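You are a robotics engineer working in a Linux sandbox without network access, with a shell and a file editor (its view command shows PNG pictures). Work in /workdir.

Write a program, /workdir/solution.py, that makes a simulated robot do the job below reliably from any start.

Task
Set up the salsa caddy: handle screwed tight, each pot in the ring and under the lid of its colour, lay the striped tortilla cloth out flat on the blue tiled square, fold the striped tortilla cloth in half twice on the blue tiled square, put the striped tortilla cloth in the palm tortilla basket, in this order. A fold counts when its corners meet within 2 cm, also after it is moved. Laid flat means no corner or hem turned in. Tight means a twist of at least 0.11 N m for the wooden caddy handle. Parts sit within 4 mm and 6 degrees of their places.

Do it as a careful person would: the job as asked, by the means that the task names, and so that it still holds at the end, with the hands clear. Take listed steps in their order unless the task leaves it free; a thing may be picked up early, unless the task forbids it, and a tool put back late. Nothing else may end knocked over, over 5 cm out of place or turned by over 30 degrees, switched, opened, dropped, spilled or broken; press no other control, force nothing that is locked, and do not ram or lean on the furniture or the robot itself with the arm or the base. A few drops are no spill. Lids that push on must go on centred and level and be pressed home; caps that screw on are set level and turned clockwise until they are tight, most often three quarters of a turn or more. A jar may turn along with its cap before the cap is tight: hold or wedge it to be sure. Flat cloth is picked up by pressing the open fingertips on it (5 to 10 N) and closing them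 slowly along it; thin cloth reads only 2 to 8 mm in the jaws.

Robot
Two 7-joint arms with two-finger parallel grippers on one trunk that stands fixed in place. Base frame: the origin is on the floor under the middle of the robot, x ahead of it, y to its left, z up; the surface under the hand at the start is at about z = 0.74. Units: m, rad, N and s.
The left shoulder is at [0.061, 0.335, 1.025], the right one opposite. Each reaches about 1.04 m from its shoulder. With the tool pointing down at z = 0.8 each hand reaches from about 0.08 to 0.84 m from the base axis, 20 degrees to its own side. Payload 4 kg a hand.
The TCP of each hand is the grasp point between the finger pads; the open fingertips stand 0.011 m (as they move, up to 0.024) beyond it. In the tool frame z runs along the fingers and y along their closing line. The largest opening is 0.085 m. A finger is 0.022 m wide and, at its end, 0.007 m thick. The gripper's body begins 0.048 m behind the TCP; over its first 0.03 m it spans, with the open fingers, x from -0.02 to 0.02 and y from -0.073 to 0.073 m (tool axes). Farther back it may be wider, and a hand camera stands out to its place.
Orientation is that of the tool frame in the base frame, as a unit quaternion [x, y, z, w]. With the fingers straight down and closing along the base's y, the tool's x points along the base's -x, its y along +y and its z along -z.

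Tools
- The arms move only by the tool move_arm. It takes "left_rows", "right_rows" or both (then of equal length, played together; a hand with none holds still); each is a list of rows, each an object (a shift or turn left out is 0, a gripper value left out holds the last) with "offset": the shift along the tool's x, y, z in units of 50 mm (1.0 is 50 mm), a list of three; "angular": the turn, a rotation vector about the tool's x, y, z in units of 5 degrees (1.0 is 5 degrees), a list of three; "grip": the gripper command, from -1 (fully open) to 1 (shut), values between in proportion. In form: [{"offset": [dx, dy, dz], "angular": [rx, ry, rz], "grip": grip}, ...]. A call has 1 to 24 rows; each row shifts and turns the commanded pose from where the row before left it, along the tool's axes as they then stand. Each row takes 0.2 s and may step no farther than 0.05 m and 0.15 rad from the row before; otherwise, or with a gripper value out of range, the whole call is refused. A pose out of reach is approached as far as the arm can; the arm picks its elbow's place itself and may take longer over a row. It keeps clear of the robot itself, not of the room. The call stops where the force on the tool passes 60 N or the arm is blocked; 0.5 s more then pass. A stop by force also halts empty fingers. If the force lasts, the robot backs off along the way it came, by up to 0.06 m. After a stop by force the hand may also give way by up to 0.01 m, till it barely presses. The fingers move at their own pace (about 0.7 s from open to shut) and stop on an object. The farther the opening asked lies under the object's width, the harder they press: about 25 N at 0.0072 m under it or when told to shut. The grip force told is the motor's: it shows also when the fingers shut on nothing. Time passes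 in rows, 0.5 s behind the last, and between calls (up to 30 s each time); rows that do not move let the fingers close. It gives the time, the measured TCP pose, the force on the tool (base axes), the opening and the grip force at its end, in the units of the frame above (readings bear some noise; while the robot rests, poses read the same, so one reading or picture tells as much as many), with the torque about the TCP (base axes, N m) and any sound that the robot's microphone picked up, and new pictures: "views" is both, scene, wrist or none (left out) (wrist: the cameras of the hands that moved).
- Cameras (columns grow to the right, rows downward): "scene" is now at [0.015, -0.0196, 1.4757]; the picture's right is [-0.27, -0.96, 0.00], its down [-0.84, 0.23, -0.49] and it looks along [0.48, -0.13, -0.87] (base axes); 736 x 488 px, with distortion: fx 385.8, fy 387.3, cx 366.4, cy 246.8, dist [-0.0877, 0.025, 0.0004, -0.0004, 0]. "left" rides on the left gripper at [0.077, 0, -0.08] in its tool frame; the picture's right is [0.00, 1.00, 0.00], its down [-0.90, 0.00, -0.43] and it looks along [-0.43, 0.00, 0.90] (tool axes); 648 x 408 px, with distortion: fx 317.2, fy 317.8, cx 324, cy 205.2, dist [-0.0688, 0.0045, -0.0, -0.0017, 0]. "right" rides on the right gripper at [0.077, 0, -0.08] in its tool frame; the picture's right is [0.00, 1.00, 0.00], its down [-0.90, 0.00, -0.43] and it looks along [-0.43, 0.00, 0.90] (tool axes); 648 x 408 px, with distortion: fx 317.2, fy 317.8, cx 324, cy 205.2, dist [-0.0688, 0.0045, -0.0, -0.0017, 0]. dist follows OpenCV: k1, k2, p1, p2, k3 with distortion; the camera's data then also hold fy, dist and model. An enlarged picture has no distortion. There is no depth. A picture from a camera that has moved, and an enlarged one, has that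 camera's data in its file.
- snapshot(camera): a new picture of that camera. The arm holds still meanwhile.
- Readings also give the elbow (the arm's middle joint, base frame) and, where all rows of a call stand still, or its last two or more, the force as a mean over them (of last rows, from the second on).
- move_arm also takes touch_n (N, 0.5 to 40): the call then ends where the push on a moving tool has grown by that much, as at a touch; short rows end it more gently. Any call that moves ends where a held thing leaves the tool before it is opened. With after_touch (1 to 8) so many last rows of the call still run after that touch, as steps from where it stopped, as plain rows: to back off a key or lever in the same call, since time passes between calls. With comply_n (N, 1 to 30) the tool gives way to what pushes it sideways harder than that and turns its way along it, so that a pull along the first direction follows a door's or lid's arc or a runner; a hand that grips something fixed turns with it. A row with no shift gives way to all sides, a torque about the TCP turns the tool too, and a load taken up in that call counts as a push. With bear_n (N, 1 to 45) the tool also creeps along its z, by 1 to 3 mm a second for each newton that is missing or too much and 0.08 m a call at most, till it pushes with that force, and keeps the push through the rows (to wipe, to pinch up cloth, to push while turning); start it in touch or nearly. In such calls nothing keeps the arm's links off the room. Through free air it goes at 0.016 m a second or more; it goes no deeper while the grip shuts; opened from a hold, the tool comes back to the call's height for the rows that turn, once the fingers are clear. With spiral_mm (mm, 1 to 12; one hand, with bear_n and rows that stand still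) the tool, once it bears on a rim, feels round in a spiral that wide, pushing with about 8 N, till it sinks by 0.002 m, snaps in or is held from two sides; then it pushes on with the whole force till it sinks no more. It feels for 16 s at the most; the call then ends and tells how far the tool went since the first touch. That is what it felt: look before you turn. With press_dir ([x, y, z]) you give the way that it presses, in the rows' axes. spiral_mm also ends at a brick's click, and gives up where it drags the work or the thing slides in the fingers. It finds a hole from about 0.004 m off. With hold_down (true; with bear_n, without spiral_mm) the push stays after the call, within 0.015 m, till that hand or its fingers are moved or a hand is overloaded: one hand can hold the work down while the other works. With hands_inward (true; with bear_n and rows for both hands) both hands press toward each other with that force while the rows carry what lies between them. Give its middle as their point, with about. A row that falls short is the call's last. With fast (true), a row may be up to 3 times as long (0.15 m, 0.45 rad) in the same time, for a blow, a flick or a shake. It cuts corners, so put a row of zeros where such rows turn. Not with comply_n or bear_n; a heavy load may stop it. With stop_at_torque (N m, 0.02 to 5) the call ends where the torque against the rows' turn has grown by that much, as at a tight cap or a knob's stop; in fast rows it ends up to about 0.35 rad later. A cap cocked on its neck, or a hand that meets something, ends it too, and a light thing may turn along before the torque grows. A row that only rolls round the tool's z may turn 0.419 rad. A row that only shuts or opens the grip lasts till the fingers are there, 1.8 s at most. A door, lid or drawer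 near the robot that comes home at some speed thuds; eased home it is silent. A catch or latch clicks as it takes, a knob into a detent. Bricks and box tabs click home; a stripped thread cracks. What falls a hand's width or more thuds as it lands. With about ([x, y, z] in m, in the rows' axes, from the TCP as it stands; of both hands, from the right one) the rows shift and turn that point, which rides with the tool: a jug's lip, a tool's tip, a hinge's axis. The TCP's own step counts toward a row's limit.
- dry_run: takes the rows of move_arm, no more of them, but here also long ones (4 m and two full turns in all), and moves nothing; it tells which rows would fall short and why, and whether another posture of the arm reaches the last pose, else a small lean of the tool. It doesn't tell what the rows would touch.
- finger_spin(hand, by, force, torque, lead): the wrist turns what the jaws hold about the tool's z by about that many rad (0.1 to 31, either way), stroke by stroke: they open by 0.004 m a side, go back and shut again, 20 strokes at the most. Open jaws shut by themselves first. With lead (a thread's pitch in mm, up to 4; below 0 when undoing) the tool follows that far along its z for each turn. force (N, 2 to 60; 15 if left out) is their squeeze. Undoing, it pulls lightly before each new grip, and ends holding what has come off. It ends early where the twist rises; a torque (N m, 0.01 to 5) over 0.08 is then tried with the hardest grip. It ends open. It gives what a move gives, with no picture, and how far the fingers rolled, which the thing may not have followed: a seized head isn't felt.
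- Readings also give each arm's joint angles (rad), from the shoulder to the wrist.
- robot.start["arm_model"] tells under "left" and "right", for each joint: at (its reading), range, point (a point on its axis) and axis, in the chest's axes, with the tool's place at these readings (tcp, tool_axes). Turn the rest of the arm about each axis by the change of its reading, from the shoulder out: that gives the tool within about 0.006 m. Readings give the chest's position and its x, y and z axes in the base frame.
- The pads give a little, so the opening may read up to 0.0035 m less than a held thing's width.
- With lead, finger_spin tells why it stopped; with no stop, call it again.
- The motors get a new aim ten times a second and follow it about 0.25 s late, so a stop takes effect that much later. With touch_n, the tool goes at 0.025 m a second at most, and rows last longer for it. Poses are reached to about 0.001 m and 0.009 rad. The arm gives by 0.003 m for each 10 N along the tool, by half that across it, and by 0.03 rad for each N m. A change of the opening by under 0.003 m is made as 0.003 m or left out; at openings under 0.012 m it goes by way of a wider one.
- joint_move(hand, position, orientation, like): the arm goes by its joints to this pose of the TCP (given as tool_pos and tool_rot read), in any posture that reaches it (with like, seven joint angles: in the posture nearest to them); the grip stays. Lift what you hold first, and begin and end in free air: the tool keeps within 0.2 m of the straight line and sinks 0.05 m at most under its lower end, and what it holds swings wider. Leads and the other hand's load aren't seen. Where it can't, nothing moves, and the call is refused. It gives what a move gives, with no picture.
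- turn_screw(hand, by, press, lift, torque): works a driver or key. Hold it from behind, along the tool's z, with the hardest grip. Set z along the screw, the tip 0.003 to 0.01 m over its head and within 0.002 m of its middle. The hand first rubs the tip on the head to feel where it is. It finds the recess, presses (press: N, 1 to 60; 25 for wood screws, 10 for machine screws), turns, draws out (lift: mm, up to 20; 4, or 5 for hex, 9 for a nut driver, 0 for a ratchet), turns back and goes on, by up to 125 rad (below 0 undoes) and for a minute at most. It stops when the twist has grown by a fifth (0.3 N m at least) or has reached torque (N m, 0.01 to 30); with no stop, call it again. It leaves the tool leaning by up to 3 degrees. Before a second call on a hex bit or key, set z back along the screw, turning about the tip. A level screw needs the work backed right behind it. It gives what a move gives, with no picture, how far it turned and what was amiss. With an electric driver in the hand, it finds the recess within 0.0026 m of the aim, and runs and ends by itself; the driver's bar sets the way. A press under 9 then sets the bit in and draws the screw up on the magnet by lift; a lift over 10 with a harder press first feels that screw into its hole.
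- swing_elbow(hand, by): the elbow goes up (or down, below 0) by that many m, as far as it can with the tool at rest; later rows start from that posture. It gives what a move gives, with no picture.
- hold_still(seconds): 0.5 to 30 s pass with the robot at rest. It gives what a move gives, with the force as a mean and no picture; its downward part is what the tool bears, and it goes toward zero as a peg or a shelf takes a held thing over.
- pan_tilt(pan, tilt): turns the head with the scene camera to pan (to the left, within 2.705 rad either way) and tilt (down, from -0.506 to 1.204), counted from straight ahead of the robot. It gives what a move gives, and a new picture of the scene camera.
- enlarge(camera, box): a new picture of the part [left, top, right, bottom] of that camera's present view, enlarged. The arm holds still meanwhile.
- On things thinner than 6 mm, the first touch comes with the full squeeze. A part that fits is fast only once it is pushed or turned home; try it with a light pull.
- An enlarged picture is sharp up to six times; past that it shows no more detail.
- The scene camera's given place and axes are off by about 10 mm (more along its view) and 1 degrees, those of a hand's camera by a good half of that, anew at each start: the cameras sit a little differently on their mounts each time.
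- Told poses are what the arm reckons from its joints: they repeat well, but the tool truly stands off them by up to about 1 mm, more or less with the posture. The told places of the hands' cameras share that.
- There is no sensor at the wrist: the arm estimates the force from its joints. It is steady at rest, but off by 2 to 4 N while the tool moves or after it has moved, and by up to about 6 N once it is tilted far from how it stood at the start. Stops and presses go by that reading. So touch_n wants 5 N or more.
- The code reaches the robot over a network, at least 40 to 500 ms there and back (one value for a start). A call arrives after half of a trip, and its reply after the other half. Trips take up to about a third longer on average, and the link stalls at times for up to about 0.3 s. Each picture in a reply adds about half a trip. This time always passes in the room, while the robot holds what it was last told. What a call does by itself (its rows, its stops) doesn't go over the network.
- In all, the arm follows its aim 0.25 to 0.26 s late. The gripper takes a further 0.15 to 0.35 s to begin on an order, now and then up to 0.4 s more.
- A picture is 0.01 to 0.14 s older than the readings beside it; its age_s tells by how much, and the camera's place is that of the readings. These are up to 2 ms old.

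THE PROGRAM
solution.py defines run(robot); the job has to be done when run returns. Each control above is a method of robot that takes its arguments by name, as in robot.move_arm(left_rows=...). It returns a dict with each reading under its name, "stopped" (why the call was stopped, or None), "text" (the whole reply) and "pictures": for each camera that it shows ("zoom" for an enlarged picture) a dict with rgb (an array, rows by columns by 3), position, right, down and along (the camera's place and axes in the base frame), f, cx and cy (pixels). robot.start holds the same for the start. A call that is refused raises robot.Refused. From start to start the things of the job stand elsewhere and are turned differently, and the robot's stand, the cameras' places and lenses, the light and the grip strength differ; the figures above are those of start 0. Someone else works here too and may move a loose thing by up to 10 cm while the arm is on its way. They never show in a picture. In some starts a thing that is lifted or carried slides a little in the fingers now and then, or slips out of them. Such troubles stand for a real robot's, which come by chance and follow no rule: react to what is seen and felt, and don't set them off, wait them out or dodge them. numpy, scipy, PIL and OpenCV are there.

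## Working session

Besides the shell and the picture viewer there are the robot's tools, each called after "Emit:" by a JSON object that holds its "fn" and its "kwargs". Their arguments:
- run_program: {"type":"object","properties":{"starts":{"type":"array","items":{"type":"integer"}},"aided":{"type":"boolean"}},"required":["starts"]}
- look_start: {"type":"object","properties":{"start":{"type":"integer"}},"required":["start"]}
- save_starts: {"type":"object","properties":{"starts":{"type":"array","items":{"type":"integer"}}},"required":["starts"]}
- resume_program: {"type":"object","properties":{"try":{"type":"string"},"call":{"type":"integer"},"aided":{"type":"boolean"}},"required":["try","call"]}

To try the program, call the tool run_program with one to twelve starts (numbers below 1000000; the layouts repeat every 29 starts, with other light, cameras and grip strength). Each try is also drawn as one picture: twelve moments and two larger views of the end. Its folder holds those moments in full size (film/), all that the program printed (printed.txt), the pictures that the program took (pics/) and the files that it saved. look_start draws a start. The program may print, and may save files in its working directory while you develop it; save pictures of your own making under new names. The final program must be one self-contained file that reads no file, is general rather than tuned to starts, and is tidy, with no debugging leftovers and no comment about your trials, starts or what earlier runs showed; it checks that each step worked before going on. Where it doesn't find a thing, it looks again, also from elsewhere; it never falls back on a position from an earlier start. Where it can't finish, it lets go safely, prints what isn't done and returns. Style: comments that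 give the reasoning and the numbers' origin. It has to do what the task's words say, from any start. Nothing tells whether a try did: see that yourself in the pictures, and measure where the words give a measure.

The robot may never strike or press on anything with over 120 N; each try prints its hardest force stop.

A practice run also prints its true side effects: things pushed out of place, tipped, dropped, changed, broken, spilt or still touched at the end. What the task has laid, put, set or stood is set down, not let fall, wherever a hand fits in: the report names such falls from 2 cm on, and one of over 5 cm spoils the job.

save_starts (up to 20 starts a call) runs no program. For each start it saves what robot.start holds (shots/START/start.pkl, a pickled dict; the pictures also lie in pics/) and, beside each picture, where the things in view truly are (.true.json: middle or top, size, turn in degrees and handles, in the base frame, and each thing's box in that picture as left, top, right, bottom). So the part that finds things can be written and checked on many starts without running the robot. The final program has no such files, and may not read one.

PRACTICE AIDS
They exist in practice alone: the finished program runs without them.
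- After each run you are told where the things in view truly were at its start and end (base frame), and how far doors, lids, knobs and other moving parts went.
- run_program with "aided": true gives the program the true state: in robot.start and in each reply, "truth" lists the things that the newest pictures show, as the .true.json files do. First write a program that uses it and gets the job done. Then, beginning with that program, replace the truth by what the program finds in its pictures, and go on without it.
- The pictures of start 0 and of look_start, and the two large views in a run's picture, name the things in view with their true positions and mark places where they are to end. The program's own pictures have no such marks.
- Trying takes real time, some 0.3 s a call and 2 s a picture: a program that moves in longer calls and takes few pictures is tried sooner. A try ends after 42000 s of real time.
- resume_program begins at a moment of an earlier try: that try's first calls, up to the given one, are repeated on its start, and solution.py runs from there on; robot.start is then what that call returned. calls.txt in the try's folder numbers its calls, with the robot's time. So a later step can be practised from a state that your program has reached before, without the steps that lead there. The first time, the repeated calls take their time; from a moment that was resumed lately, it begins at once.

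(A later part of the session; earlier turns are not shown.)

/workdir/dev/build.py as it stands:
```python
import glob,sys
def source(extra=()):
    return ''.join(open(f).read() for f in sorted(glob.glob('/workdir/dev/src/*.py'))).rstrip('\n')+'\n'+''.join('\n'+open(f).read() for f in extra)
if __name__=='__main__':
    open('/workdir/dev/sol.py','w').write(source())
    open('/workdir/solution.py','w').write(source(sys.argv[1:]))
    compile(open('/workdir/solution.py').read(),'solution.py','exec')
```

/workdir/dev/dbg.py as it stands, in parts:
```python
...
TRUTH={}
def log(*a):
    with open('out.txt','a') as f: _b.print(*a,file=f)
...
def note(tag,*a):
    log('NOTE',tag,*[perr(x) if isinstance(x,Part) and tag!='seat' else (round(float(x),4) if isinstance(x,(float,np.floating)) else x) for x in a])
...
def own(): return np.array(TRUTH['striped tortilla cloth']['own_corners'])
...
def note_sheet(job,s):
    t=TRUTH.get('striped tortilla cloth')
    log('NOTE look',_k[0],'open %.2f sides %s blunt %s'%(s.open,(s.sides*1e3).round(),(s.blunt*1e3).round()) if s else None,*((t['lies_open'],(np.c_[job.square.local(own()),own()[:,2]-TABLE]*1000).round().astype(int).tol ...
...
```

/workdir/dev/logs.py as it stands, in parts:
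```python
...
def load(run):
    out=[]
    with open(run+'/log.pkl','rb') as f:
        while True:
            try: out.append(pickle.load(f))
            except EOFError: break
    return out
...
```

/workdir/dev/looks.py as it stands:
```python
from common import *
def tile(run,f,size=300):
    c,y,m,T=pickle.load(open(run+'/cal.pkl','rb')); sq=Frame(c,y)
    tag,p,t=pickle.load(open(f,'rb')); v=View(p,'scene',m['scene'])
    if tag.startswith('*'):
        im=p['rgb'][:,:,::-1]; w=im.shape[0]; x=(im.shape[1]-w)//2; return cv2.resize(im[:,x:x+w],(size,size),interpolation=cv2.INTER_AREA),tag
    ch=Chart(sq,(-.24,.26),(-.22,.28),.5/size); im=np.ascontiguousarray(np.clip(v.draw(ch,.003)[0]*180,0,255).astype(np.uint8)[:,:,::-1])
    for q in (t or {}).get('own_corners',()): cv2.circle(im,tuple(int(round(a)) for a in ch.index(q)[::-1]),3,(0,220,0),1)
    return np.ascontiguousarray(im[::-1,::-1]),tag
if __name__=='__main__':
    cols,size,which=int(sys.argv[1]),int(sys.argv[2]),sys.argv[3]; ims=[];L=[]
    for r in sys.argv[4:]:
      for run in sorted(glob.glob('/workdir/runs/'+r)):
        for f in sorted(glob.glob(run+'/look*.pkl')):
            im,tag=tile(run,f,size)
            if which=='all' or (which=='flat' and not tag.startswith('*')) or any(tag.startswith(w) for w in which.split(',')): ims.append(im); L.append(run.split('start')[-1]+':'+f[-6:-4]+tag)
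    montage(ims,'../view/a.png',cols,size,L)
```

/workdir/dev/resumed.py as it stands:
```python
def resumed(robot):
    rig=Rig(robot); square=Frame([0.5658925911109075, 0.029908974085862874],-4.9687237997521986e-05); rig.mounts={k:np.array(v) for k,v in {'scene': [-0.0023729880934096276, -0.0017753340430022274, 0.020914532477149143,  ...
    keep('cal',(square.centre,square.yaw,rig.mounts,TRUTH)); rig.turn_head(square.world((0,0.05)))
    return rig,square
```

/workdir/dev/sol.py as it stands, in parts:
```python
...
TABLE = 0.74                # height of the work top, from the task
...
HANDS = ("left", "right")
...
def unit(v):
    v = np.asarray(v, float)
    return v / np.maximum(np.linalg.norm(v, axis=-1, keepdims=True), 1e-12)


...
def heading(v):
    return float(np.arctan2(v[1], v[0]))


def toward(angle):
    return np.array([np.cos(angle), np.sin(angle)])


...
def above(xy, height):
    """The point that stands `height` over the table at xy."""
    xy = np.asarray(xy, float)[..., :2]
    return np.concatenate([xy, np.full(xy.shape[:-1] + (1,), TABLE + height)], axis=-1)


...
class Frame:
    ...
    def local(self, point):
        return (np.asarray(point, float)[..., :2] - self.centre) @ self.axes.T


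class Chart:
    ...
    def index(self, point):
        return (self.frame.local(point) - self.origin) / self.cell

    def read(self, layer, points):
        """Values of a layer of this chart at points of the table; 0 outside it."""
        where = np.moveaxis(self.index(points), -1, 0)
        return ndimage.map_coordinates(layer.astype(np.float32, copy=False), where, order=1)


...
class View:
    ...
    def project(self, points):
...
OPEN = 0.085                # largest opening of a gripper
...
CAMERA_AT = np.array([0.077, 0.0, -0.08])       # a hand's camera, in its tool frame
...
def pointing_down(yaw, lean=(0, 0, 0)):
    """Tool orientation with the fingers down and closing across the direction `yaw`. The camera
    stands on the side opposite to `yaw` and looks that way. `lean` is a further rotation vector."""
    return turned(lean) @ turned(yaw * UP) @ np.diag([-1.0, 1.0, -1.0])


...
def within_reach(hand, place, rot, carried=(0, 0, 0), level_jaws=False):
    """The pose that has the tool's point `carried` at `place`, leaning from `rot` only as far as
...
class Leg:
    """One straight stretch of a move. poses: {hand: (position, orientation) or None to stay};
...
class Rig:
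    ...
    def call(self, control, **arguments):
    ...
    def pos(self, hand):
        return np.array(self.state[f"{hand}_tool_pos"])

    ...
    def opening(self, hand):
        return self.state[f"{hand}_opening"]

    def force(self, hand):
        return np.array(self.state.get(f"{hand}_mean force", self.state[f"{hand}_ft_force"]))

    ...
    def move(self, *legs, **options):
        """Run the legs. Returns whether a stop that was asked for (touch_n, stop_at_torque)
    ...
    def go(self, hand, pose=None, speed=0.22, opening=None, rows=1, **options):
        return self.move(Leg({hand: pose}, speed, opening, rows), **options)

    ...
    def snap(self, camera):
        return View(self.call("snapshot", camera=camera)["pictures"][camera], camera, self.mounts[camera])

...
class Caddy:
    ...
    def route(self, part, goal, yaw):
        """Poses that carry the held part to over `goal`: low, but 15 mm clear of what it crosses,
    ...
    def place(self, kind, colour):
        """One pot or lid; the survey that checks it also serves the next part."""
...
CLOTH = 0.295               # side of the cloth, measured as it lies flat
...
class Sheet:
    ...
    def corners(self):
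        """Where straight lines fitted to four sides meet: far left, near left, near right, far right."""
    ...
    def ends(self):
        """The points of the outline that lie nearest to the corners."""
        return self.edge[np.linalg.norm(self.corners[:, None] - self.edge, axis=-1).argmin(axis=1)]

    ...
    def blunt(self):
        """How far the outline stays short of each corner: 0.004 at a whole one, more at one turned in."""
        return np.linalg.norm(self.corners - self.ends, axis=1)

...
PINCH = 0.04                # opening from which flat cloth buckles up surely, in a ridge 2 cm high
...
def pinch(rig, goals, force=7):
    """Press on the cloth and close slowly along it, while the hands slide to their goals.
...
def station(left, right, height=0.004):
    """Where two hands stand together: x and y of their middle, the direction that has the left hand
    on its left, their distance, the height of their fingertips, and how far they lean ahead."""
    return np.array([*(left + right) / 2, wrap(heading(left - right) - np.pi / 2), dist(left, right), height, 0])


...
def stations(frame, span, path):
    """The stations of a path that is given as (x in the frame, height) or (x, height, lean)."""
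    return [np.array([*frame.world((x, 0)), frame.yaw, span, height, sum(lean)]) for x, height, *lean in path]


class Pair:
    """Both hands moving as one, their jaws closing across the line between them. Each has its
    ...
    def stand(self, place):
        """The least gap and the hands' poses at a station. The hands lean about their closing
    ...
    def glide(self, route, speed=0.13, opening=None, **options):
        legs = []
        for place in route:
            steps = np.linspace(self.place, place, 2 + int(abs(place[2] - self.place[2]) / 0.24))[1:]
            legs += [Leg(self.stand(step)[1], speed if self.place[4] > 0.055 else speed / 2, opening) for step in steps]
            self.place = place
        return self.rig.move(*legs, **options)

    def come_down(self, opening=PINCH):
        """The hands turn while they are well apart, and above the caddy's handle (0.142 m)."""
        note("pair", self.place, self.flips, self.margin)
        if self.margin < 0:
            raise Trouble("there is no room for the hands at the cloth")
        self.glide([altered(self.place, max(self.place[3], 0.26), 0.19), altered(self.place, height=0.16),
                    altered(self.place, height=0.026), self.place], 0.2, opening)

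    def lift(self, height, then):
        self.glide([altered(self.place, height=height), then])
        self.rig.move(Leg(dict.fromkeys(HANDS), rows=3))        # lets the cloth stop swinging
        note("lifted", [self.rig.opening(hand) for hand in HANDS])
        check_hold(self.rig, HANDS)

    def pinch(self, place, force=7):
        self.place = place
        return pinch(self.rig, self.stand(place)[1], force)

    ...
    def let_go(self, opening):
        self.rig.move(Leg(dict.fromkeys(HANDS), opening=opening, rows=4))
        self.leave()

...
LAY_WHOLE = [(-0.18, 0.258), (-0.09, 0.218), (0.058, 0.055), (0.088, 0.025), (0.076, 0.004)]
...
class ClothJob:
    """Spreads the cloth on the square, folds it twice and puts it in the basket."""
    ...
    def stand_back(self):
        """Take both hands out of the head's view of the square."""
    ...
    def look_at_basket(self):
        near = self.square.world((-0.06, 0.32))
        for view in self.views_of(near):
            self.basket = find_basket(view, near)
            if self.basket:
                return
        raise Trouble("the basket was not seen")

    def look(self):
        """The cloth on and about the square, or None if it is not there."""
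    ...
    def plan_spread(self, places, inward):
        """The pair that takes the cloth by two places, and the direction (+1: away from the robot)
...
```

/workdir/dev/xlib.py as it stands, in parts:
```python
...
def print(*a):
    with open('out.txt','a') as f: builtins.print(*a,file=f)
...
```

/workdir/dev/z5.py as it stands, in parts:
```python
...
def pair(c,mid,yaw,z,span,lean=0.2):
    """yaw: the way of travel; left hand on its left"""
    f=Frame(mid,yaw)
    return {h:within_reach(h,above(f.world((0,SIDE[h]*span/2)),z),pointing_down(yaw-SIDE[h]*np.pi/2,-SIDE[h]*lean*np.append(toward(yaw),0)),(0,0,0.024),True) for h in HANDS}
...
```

Emit:
{"fn": "resume_program", "kwargs": {"try": "066_start98", "call": 368, "aided": true}}

```text
start 98: the program ran to its end; ended at 942 s after 51 calls; force stops 0; side effects: none; picture: runs/067_start98/film.png
truly, at the start (base frame, m): stone caddy base middle [0.689, -0.319, 0.756], turned -80.0 degrees; red salsa pot middle [0.468, -0.051, 0.761], turned -46.0 degrees; red pot lid middle [0.52, -0.365, 0.763], turned -87.0 degrees; green salsa pot middle [0.515, -0.289, 0.769], turned -90.0 degrees; green pot lid middle [0.435, -0.367, 0.763], turned -90.0 degrees; white cream pot middle [0.442, -0.469, 0.769], turned -15.0 degrees; white pot lid middle [0.43, -0.187, 0.763], turned -113.0 degrees; wooden caddy handle middle [0.505, -0.445, 0.81], turned -90.0 degrees; striped tortilla cloth middle [0.776, 0.362, 0.756], its own corners [[0.89, 0.332, 0.741], [0.832, 0.399, 0.746], [0.713, 0.331, 0.741], [0.824, 0.343, 0.762]], 19% lying open; blue tiled square top [0.565, 0.03, 0.74], turned 90.0 degrees; tortilla basket top [0.5, 0.353, 0.745], turned -93.0 degrees; purple prep board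 middle [0.475, -0.325, 0.744], turned -90.0 degrees; palm tortilla basket middle [0.5, 0.353, 0.76], turned -93.0 degrees
truly, at the end (base frame, m): stone caddy base middle [0.689, -0.319, 0.756], turned -80.0 degrees; red salsa pot middle [0.752, -0.308, 0.779], turned -78.0 degrees; red pot lid middle [0.753, -0.308, 0.809], turned -75.0 degrees; green salsa pot middle [0.649, -0.269, 0.779], turned -92.0 degrees; green pot lid middle [0.651, -0.27, 0.809], turned -80.0 degrees; white cream pot middle [0.667, -0.379, 0.779], turned -1.0 degrees; white pot lid middle [0.668, -0.379, 0.809], turned -139.0 degrees; wooden caddy handle middle [0.689, -0.319, 0.82], turned -73.0 degrees; striped tortilla cloth middle [0.54, 0.027, 0.742], its own corners [[0.389, -0.118, 0.741], [0.427, 0.149, 0.741], [0.694, 0.169, 0.741], [0.661, -0.111, 0.741]], 96% lying open; blue tiled square top [0.565, 0.03, 0.74], turned 90.0 degrees; tortilla basket top [0.5, 0.353, 0.745], turned -93.0 degrees; palm tortilla basket middle [0.5, 0.353, 0.76], turned -93.0 degrees; purple prep board middle [0.475, -0.325, 0.744], turned -90.0 degrees
```

```bash
cd /workdir/dev; grep -E "NOTE (look|in|out|down)|Error|Trouble" ../runs/067*/out.txt | cut -c1-200; cat zz.py; python3 zz.py 067; cp ../view/a.png ../view/b.png; python3 lk.py 4 380 - 067:1-4
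```

```text
NOTE look 1 open 0.95 sides [280. 289. 290. 290.] blunt [ 2. 18.  1. 10.] 0.96 [[-164, -151, 1], [-129, 114, 1], [132, 145, 1], [113, -135, 1]]
NOTE down [-139.  130.] [[-164, -151, 1], [-129, 114, 1], [132, 145, 1], [113, -135, 1]]
NOTE in [-109.  101.] [[-142, -171, 1], [-100, 85, 0], [154, 122, 1], [139, -159, 0]]
NOTE out [-134.  128.] [[-155, -157, 1], [-124, 112, 0], [141, 139, 1], [113, -138, 0]]
NOTE look 2 open 0.95 sides [285. 293. 280. 286.] blunt [ 2. 19.  2.  9.] 0.94 [[-159, -153, 1], [-127, 114, 1], [137, 142, 1], [108, -137, 1]]
NOTE down [-136.  128.] [[-159, -153, 1], [-127, 113, 1], [137, 142, 1], [109, -137, 1]]
NOTE in [-108.  101.] [[-140, -171, 1], [-100, 87, 0], [157, 122, 1], [139, -161, 0]]
NOTE out [-131.  124.] [[-154, -160, 1], [-123, 109, 0], [144, 135, 1], [117, -146, 0]]
NOTE look 3 open 0.96 sides [285. 293. 284. 288.] blunt [ 3. 19.  1.  8.] 0.96 [[-165, -152, 1], [-131, 115, 1], [135, 141, 1], [106, -140, 1]]
NOTE down [-140.  131.] [[-165, -152, 1], [-131, 115, 2], [135, 141, 1], [106, -140, 1]]
NOTE in [-112.  103.] [[-142, -171, 1], [-104, 88, 0], [156, 121, 1], [134, -162, 0]]
NOTE out [-132.  122.] [[-156, -163, 1], [-122, 106, 0], [145, 129, 1], [115, -153, 0]]
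NOTE look 4 open 0.96 sides [286. 293. 285. 288.] blunt [ 2. 18.  2.  8.] 0.96 [[-177, -148, 1], [-139, 119, 1], [128, 139, 1], [95, -141, 1]]
from common import *
import re
ims=[];L=[]
for r in sys.argv[1:]:
    run=glob.glob(f'/workdir/runs/{r}_*')[0]
    for l in open(run+'/out.txt').read().split('\n'):
        if l.startswith(('NOTE pair','NOTE basket')) or 'enlarge' in l: continue
        if l.startswith('  #'):
            if 'stopped' in l or re.search(r"\d  [lr]\[\d+\][^\[]*\[[^\[]*\[[^\[]*\[[^\[]*$",l): print(re.sub(r' (e=\[[^]]*\]|q7=\S*|Mz=\S*|real=\S*)','',l)[:150])
        else: print(l[:170])
    for p in sorted(glob.glob(run+'/pics/*zoom.png')): ims.append(cv2.imread(p)); L.append(r+' '+p[-12:-4])
montage(ims[-12:],'../view/a.png',6,255,L[-12:])
NOTE board [(array([-0.092, -0.353]), array([0.078, 0.147]))] -0.0135
NOTE look 1 open 0.95 sides [280. 289. 290. 290.] blunt [ 2. 18.  1. 10.] 0.96 [[-164, -151, 1], [-129, 114, 1], [132, 145, 1], [113, -135, 1]]
NOTE down [-139.  130.] [[-164, -151, 1], [-129, 114, 1], [132, 145, 1], [113, -135, 1]]
NOTE in [-109.  101.] [[-142, -171, 1], [-100, 85, 0], [154, 122, 1], [139, -159, 0]]
NOTE out [-134.  128.] [[-155, -157, 1], [-124, 112, 0], [141, 139, 1], [113, -138, 0]]
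NOTE look 2 open 0.95 sides [285. 293. 280. 286.] blunt [ 2. 19.  2.  9.] 0.94 [[-159, -153, 1], [-127, 114, 1], [137, 142, 1], [108, -137, 1]]
NOTE down [-136.  128.] [[-159, -153, 1], [-127, 113, 1], [137, 142, 1], [109, -137, 1]]
NOTE in [-108.  101.] [[-140, -171, 1], [-100, 87, 0], [157, 122, 1], [139, -161, 0]]
NOTE out [-131.  124.] [[-154, -160, 1], [-123, 109, 0], [144, 135, 1], [117, -146, 0]]
NOTE look 3 open 0.96 sides [285. 293. 284. 288.] blunt [ 3. 19.  1.  8.] 0.96 [[-165, -152, 1], [-131, 115, 1], [135, 141, 1], [106, -140, 1]]
NOTE down [-140.  131.] [[-165, -152, 1], [-131, 115, 2], [135, 141, 1], [106, -140, 1]]
NOTE in [-112.  103.] [[-142, -171, 1], [-104, 88, 0], [156, 121, 1], [134, -162, 0]]
NOTE out [-132.  122.] [[-156, -163, 1], [-122, 106, 0], [145, 129, 1], [115, -153, 0]]
NOTE look 4 open 0.96 sides [286. 293. 285. 288.] blunt [ 2. 18.  2.  8.] 0.96 [[-177, -148, 1], [-139, 119, 1], [128, 139, 1], [95, -141, 1]]
```

View /workdir/view/b.png

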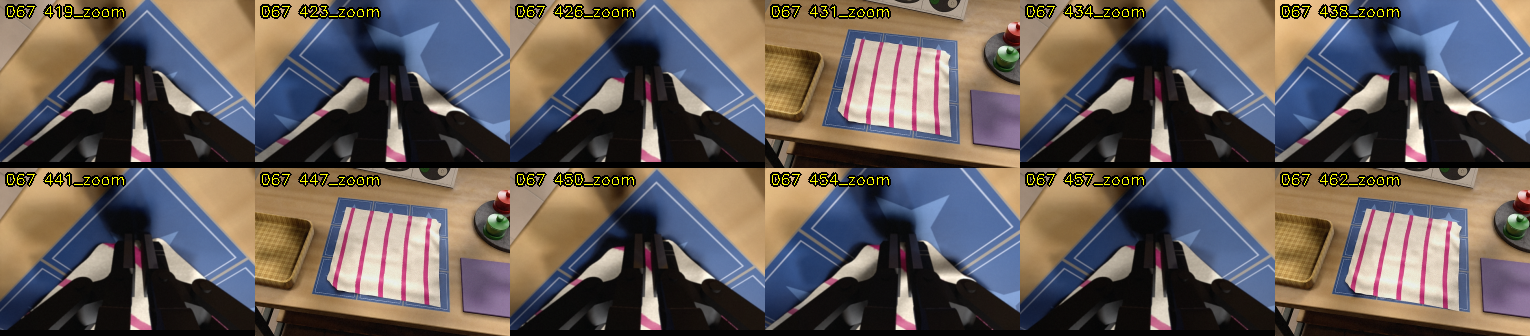

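```bash
cd /workdir/dev && python3 lk.py 5 310 066 106:15-19 106:22 90:5-7 110:18,22 87:14,15,20,21; tail -1 ../runs/066_start88/out.txt; grep "NOTE look 1[5-8]" ../runs/066_start106/out.txt | cut -c1-200
```

```text
NOTE act END 321
NOTE look 15 open 0.93 sides [269. 294. 294. 288.] blunt [ 1. 21. 11. 18.] 0.93 [[106, 162, 1], [123, -107, 1], [-133, -161, 9], [-130, 106, 1]]
NOTE look 16 open 0.90 sides [270. 289. 288. 288.] blunt [ 3. 42. 10. 18.] 0.89 [[109, 163, 1], [109, -105, 1], [-146, -145, 10], [-111, 114, 1]]
NOTE look 17 open 0.91 sides [272. 289. 287. 288.] blunt [ 3. 41.  9. 18.] 0.9 [[109, 163, 1], [109, -105, 1], [-146, -145, 10], [-112, 114, 1]]
NOTE look 18 open 0.77 sides [249. 276. 254. 265.] blunt [ 3. 43. 13.  1.] 0.77 [[86, 171, 1], [115, -100, 0], [-107, -148, 10], [-104, 108, 1]]
```

View /workdir/view/a.png

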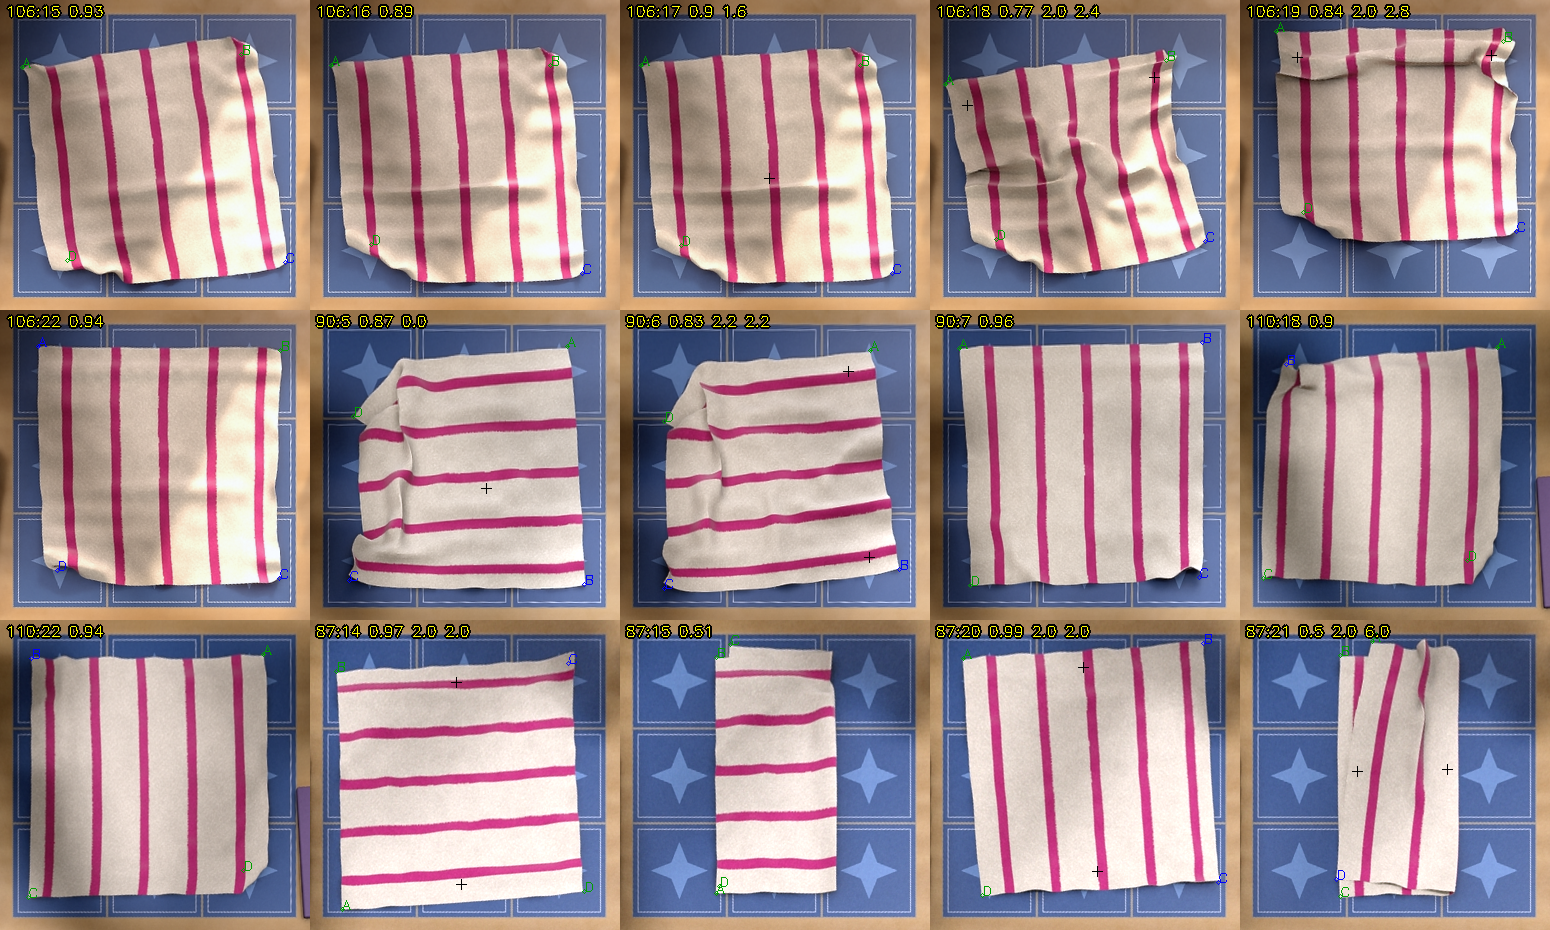

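```bash
cd /workdir/dev && cat > w2.py <<'EOF'
def tipnote(rig,sq,tag,h):
    rig.call('enlarge',camera=h,box=[174,130,474,408])
    note(tag,(sq.local(rig.pos(h))*1e3).round(),rig.opening(h),rig.force(h),(np.c_[sq.local(own()),own()[:,2]-TABLE]*1000).round().astype(int).tolist())
def turn_over(self,pair,way):
    rig,span=self.rig,pair.place[3]; way=-way
    pair.come_down(); pair.pinch(pair.place)
    hang=np.hypot(CLOTH,CLOTH-span)
    pair.lift(0.16,stations(self.spot,span,[(-0.04*way,hang+0.02)])[0])
    pair.glide(stations(self.spot,span,[(way*x,z) for x,z in [(-0.19,hang-0.008)]+LAY_WHOLE[:3]+[(.1,.03)]]))
    pair.let_go(PINCH)
def closeup(rig,sq,p,h,yaw):
    rig.go(h,within_reach(h,above(p-.11*toward(yaw),.2),pointing_down(yaw),CAMERA_AT),opening=OPEN)
    v=rig.snap(h); q=v.project(above(p,.008)[None])[0]
    rig.call('enlarge',camera=h,box=[int(q[0]-65),int(q[1]-55),int(q[0]+65),int(q[1]+55)])
def run(robot):
    rig,sq=resumed(robot)
    try:
        c=ClothJob(rig,sq,np.array(TRUTH['stone caddy base']['centre'][:2]))
        s=c.look(); c.look_at_basket(); note_sheet(c,s)
        C=s.corners; a,b=C[2],C[3]; u=unit(b-a); inward=toward(heading(u)+np.pi/2)
        places=[a+.022*u+.031*inward,b-.045*u+.031*inward]
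        turn_over(c,*c.plan_spread(places,inward))
        s=c.look(); note_sheet(c,s)
        n=np.argmin(np.linalg.norm(s.corners-own()[1,:2],axis=1)); h='left' if n<2 else 'right'
        for yaw in (np.pi-.8,np.pi+.8): closeup(rig,sq,s.ends[n],h,yaw)
        c.stand_back()
    except Exception: log(_tb.format_exc())
EOF
python3 build.py dbg.py resumed.py w2.py
```

```text
(no output)
```

Emit:
{"fn": "resume_program", "kwargs": {"try": "066_start98", "call": 368, "aided": true}}

```text
start 98: the program ran to its end; ended at 924 s after 30 calls; force stops 0; side effects: none; picture: runs/068_start98/film.png
truly, at the start (base frame, m): stone caddy base middle [0.689, -0.319, 0.756], turned -80.0 degrees; red salsa pot middle [0.468, -0.051, 0.761], turned -46.0 degrees; red pot lid middle [0.52, -0.365, 0.763], turned -87.0 degrees; green salsa pot middle [0.515, -0.289, 0.769], turned -90.0 degrees; green pot lid middle [0.435, -0.367, 0.763], turned -90.0 degrees; white cream pot middle [0.442, -0.469, 0.769], turned -15.0 degrees; white pot lid middle [0.43, -0.187, 0.763], turned -113.0 degrees; wooden caddy handle middle [0.505, -0.445, 0.81], turned -90.0 degrees; striped tortilla cloth middle [0.776, 0.362, 0.756], its own corners [[0.89, 0.332, 0.741], [0.832, 0.399, 0.746], [0.713, 0.331, 0.741], [0.824, 0.343, 0.762]], 19% lying open; blue tiled square top [0.565, 0.03, 0.74], turned 90.0 degrees; tortilla basket top [0.5, 0.353, 0.745], turned -93.0 degrees; purple prep board middle [0.475, -0.325, 0.744], turned -90.0 degrees; palm tortilla basket middle [0.5, 0.353, 0.76], turned -93.0 degrees
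truly, at the end (base frame, m): stone caddy base middle [0.689, -0.319, 0.756], turned -80.0 degrees; red salsa pot middle [0.752, -0.308, 0.779], turned -78.0 degrees; red pot lid middle [0.753, -0.308, 0.809], turned -75.0 degrees; green salsa pot middle [0.649, -0.269, 0.779], turned -92.0 degrees; green pot lid middle [0.651, -0.27, 0.809], turned -80.0 degrees; white cream pot middle [0.667, -0.379, 0.779], turned -1.0 degrees; white pot lid middle [0.668, -0.379, 0.809], turned -139.0 degrees; wooden caddy handle middle [0.689, -0.319, 0.82], turned -73.0 degrees; striped tortilla cloth middle [0.557, 0.048, 0.742], its own corners [[0.463, -0.1, 0.742], [0.675, -0.073, 0.759], [0.7, 0.197, 0.744], [0.458, 0.183, 0.745]], 87% lying open; blue tiled square top [0.565, 0.03, 0.74], turned 90.0 degrees; tortilla basket top [0.5, 0.353, 0.745], turned -93.0 degrees; palm tortilla basket middle [0.5, 0.353, 0.76], turned -93.0 degrees; purple prep board middle [0.475, -0.325, 0.744], turned -90.0 degrees
```

```bash
cd /workdir/dev; sed -i 's/montage(ims\[-12:\].*/n=len(ims[-12:]); c=min(n,6) if n>8 else min(n,4); montage(ims[-12:],"..\/view\/a.png",c,1530\/\/max(c,4),L[-12:])/' zz.py; python3 zz.py 068; tail -2 ../runs/068*/calls.txt
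```

```text
NOTE board [(array([-0.092, -0.353]), array([0.078, 0.147]))] -0.0135
NOTE look 1 open 0.95 sides [280. 289. 290. 290.] blunt [ 2. 18.  1. 10.] 0.96 [[-164, -151, 1], [-129, 114, 1], [132, 145, 1], [113, -135, 1]]
NOTE pinch [0.0015, 0.002] [43.7, 43.7]
NOTE lifted [0.0015, 0.002]
NOTE look 2 open 0.87 sides [262. 289. 264. 283.] blunt [ 1.  4.  0. 16.] 0.87 [[-103, -130, 2], [109, -103, 19], [134, 167, 4], [-108, 153, 5]]
  #23 move_arm t=914.0  r[10] p=[0.7166, -0.1012, 0.8592] F=[-0.2, -0.8, -1.3] o=0.0852 g=0.0  
  #26 move_arm t=918.1  r[13] p=[0.7176, -0.0514, 0.8577] F=[0.0, -0.3, 0.1] o=0.0852 g=0.1  

397 920.5 s move_arm
398 923.5 s move_arm
```

View /workdir/view/a.png

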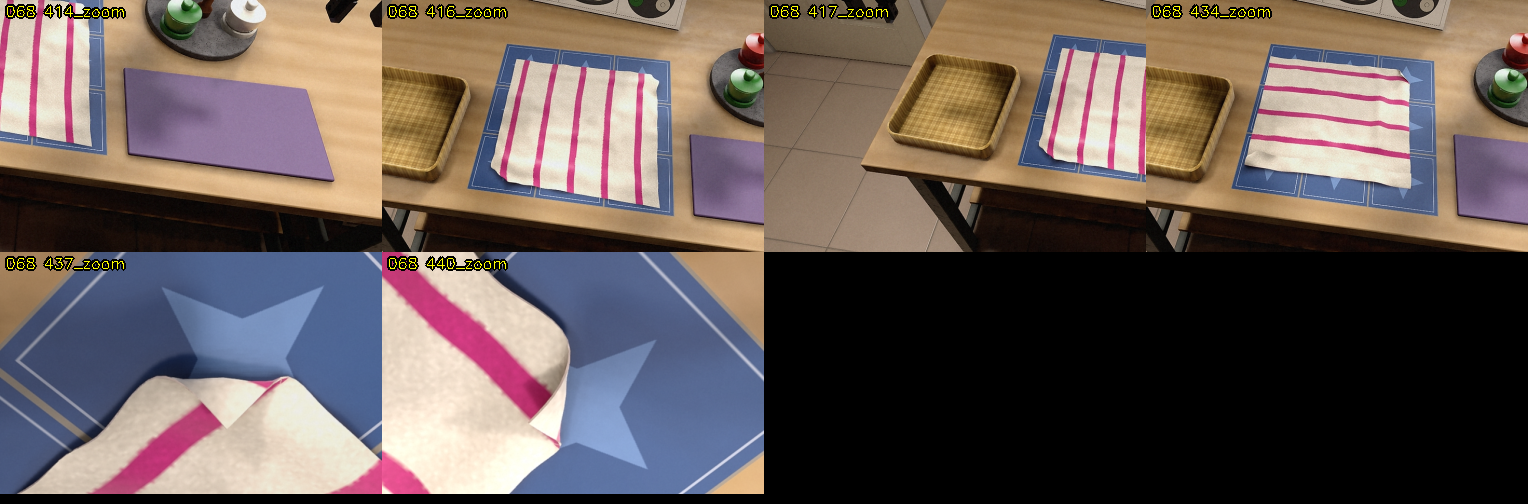

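```bash
cd /workdir/dev && python3 - <<'EOF'
s=open('w2.py').read()
s=s[:s.index("        n=np.argmin(np.linalg.norm(s.corners-own()[1")]+'''        for hgt,back in OPS:
            n=np.argmin(np.linalg.norm(s.corners-own()[1,:2],axis=1)); corner,d=s.corners[n],s.blunt[n]
            if d<.008: break
            u=unit(s.ends[n]-corner); hold=corner+.18*unit(u+unit(s.centre-corner))
            way=(2*d-back,hgt),(d,.012),(-.012,.008)
            routes=[[station(*[corner+a*u,hold][::o],z) for a,z in way] for o in (1,-1)]
            pair,route,(h,o)=max(((Pair(rig,c.blocks,r),r,hs) for r,hs in zip(routes,(HANDS,HANDS[::-1])) if abs(r[0][2])<1.9),key=lambda p:p[0].margin)
            pair.come_down(.05); tipnote(rig,sq,'down',h)
            rig.move(Leg({h:None},opening=(.05,0),rows=8),Leg({h:None},rows=2)); tipnote(rig,sq,'shut',h)
            pinch(rig,{o:pair.stand(route[0])[1][o]},10)
            with contextlib.suppress(Slipped): pair.glide(route[1:],.08)
            tipnote(rig,sq,'pulled',h)
            pair.let_go(PINCH); s=c.look(); note_sheet(c,s)
    except Exception: log(_tb.format_exc())
OPS=[(.008,0),(.008,.004)]
'''
open('w3.py','w').write(s)
EOF
python3 build.py dbg.py resumed.py w3.py
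```

```text
(no output)
```

Emit:
{"fn": "resume_program", "kwargs": {"try": "066_start98", "call": 368, "aided": true}}

```text
start 98: the program ran to its end; ended at 944 s after 38 calls; force stops 0; side effects: none; picture: runs/069_start98/film.png
truly, at the start (base frame, m): stone caddy base middle [0.689, -0.319, 0.756], turned -80.0 degrees; red salsa pot middle [0.468, -0.051, 0.761], turned -46.0 degrees; red pot lid middle [0.52, -0.365, 0.763], turned -87.0 degrees; green salsa pot middle [0.515, -0.289, 0.769], turned -90.0 degrees; green pot lid middle [0.435, -0.367, 0.763], turned -90.0 degrees; white cream pot middle [0.442, -0.469, 0.769], turned -15.0 degrees; white pot lid middle [0.43, -0.187, 0.763], turned -113.0 degrees; wooden caddy handle middle [0.505, -0.445, 0.81], turned -90.0 degrees; striped tortilla cloth middle [0.776, 0.362, 0.756], its own corners [[0.89, 0.332, 0.741], [0.832, 0.399, 0.746], [0.713, 0.331, 0.741], [0.824, 0.343, 0.762]], 19% lying open; blue tiled square top [0.565, 0.03, 0.74], turned 90.0 degrees; tortilla basket top [0.5, 0.353, 0.745], turned -93.0 degrees; purple prep board middle [0.475, -0.325, 0.744], turned -90.0 degrees; palm tortilla basket middle [0.5, 0.353, 0.76], turned -93.0 degrees
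truly, at the end (base frame, m): stone caddy base middle [0.689, -0.319, 0.756], turned -80.0 degrees; red salsa pot middle [0.752, -0.308, 0.779], turned -78.0 degrees; red pot lid middle [0.753, -0.308, 0.809], turned -75.0 degrees; green salsa pot middle [0.649, -0.269, 0.779], turned -92.0 degrees; green pot lid middle [0.651, -0.27, 0.809], turned -80.0 degrees; white cream pot middle [0.667, -0.379, 0.779], turned -1.0 degrees; white pot lid middle [0.668, -0.379, 0.809], turned -139.0 degrees; wooden caddy handle middle [0.689, -0.319, 0.82], turned -73.0 degrees; striped tortilla cloth middle [0.568, 0.049, 0.744], its own corners [[0.495, -0.097, 0.742], [0.684, -0.074, 0.759], [0.713, 0.174, 0.744], [0.475, 0.185, 0.742]], 78% lying open; blue tiled square top [0.565, 0.03, 0.74], turned 90.0 degrees; tortilla basket top [0.5, 0.353, 0.745], turned -93.0 degrees; palm tortilla basket middle [0.5, 0.353, 0.76], turned -93.0 degrees; purple prep board middle [0.475, -0.325, 0.744], turned -90.0 degrees
```

```bash
cd /workdir/dev; python3 zz.py 069
```

```text
NOTE board [(array([-0.092, -0.353]), array([0.078, 0.147]))] -0.0135
NOTE look 1 open 0.95 sides [280. 289. 290. 290.] blunt [ 2. 18.  1. 10.] 0.96 [[-164, -151, 1], [-129, 114, 1], [132, 145, 1], [113, -135, 1]]
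NOTE pinch [0.002, 0.002] [12.2, 17.0]
NOTE lifted [0.002, 0.002]
NOTE look 2 open 0.87 sides [260. 289. 265. 282.] blunt [ 0.  3.  2. 17.] 0.87 [[-103, -130, 2], [106, -102, 17], [135, 164, 4], [-107, 153, 2]]
NOTE down [118. -91.] 0.05 [-0.8  0.  -0.7] [[-103, -129, 2], [106, -102, 17], [135, 164, 4], [-107, 153, 2]]
  #26 move_arm t=921.6  r[10] p=[0.6838, -0.061, 0.7708] F=[-0.9, -0.4, -0.9] o=0.0 g=32.8  
NOTE shut [118. -91.] 0.0 [-0.93 -0.46 -1.  ] [[-103, -130, 2], [115, -100, 3], [135, 164, 4], [-107, 153, 2]]
NOTE pinch [0.0015] [43.4]
NOTE pulled [ 140. -132.] 0.0 [-1.7  0.6 -0.6] [[-63, -122, 2], [114, -101, 19], [135, 134, 3], [-90, 154, 3]]
NOTE look 3 open 0.78 sides [259. 291. 233. 260.] blunt [ 2. 11.  3.  5.] 0.78 [[-71, -127, 2], [118, -104, 19], [147, 144, 4], [-91, 155, 2]]
```

View /workdir/view/a.png

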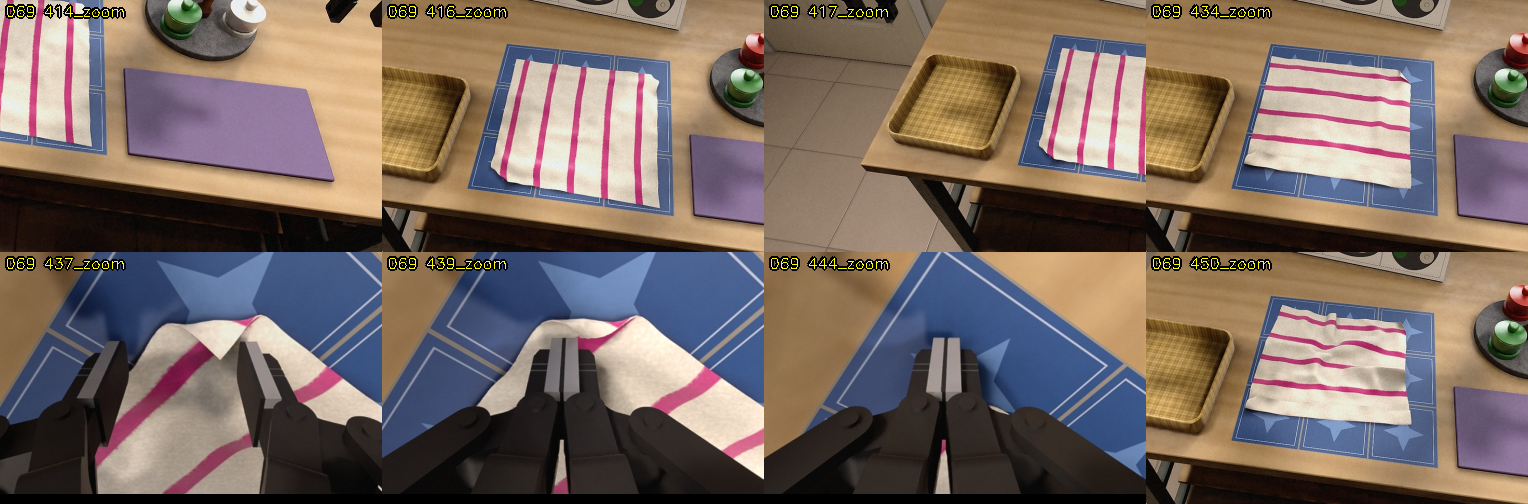

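```bash
cd /workdir/dev && for r in 058 059; do grep -E "NOTE (pinch|hold\?|look)|slipped|Error" ../runs/${r}_*/out.txt | cut -c1-150; done; tail -14 z14.py | cut -c1-200; python3 - <<'EOF'
import pickle,collections
f=open('/workdir/runs/059_start76/log.pkl','rb'); seen=set()
while True:
    try: n,name,r=pickle.load(f)
    except EOFError: break
    for l in r.get('text','').split('\n'):
        if not l.startswith(('left','right','chest','head','clock','truth')) and l[:40] not in seen: seen.add(l[:40]); print(n,l[:250])
EOF
```

```text
NOTE look 1 open 0.97 sides [287. 295. 290. 287.] blunt [ 4.  3.  3. 28.] 0.98 [[-144, -145, 1], [110, -101, 18], [147, 151, 1], [-144, 153, 1]]
NOTE look 2 None 0.3 [[59, -410, 16], [64, -439, 31], [145, -395, 19], [85, -200, 1]]
AttributeError: 'NoneType' object has no attribute 'blunt'
            yaw=min((yaw,yaw+np.pi),key=lambda a:abs(wrist_turn('left',xy,a))); hand='left'
            rig.move(Leg({hand: tips_at(hand, xy, 0.17, yaw)}, opening=PINCH), Leg({hand: tips_at(hand, xy, 0.014, yaw)}, 0.12))
            pinch(rig,{hand: tips_at(hand, xy, 0, yaw)})
            try:
                rig.go(hand,tips_at(hand,xy+.03*u,.09,yaw),.15); check_hold(rig,[hand])
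                rig.go(hand,tips_at(hand,xy+.12*u,.2,yaw),.15); check_hold(rig,[hand])
                rig.move(Leg({hand:tips_at(hand,xy+.03*u,.09,yaw)},.15),Leg({hand:tips_at(hand,xy,.008,yaw)},.1)); check_hold(rig,[hand])
            except Slipped: log('NOTE SLIPPED',rig.pos(hand))
            rig.move(Leg({hand: None}, opening=PINCH, rows=4), Leg({hand: tips_at(hand, xy, 0.2, yaw)}, 0.15))
            s2=c.look(); note_sheet(c,s2)
            if s2.open>.85: s=s2
            else: break
    except Exception: log(_tb.format_exc())
NIPS=[.004,.0033,.0027,.002]
0 1.74 times; it has an f, cx and cy of its own
3 2.10 times; it has an f, cx and cy of its own
5 taken
6 3.72 times; it has an f, cx and cy of its own
```

```bash
cd /workdir/dev && for f in $(grep -l "hold?" ../runs/0[56]*/out.txt); do echo $f; grep -E "NOTE (pinch|hold\?|SLIP)|slipped|Error" $f | cut -c1-150; done; for r in 058 059 060 061 062; do echo $r; grep -E "NOTE (look|tip|pinch|slip)|hold_down" ../runs/${r}_*/out.txt | cut -c1-130 | head -8; done
```

```text
../runs/061_start76/out.txt
NOTE pinch 0.004 [0.0045] [0.1]
NOTE SLIPPED [0.413  0.0403 0.8511]
NOTE pinch 0.0033 [0.002] [9.7]
NOTE hold? [0.002] [9.8] [ 1. 18.  1. 80.]
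NOTE hold? [0.002] [9.8] [  4.  17.   2. 194.]
NOTE hold? [0.002] [10.5] [ 1. 18.  1.  2.]
058
NOTE look 1 open 0.97 sides [287. 295. 290. 287.] blunt [ 4.  3.  3. 28.] 0.98 [[-144, -145, 1], [110, -101, 18], [147, 151, 1], [
NOTE look 2 None 0.3 [[59, -410, 16], [64, -439, 31], [145, -395, 19], [85, -200, 1]]
059
060
NOTE look 1 open 0.97 sides [287. 295. 290. 287.] blunt [ 4.  3.  3. 28.] 0.98 [[-144, -145, 1], [110, -101, 18], [147, 151, 1], [
NOTE pinch 0.005 [0.0047] [0.5]
061
NOTE look 1 open 0.97 sides [287. 295. 290. 287.] blunt [ 4.  3.  3. 28.] 0.98 [[-144, -145, 1], [110, -101, 18], [147, 151, 1], [
NOTE pinch 0.004 [0.0045] [0.1]
NOTE look 2 open 0.95 sides [288. 295. 288. 286.] blunt [ 3. 28.  3. 28.] 0.96 [[-157, -132, 1], [96, -88, 18], [135, 163, 1], [-1
NOTE pinch 0.0033 [0.002] [9.7]
NOTE look 3 open 0.79 sides [223. 251. 289. 297.] blunt [ 3. 12.  9. 41.] 0.8 [[-177, -84, 1], [72, -62, 18], [68, 191, 1], [-146,
062
NOTE look 1 open 0.97 sides [287. 295. 290. 287.] blunt [ 4.  3.  3. 28.] 0.98 [[-144, -145, 1], [110, -101, 18], [147, 151, 1], [
NOTE tip 0.0013
NOTE look 2 open 0.88 sides [285. 295. 265. 260.] blunt [ 4. 12.  3.  5.] 0.89 [[-122, -140, 1], [147, -127, 14], [142, 135, 1], [
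NOTE tip 0.0
NOTE look 3 open 0.88 sides [285. 295. 265. 260.] blunt [ 4. 12.  3.  6.] 0.89 [[-122, -140, 1], [147, -127, 14], [142, 135, 1], [
```

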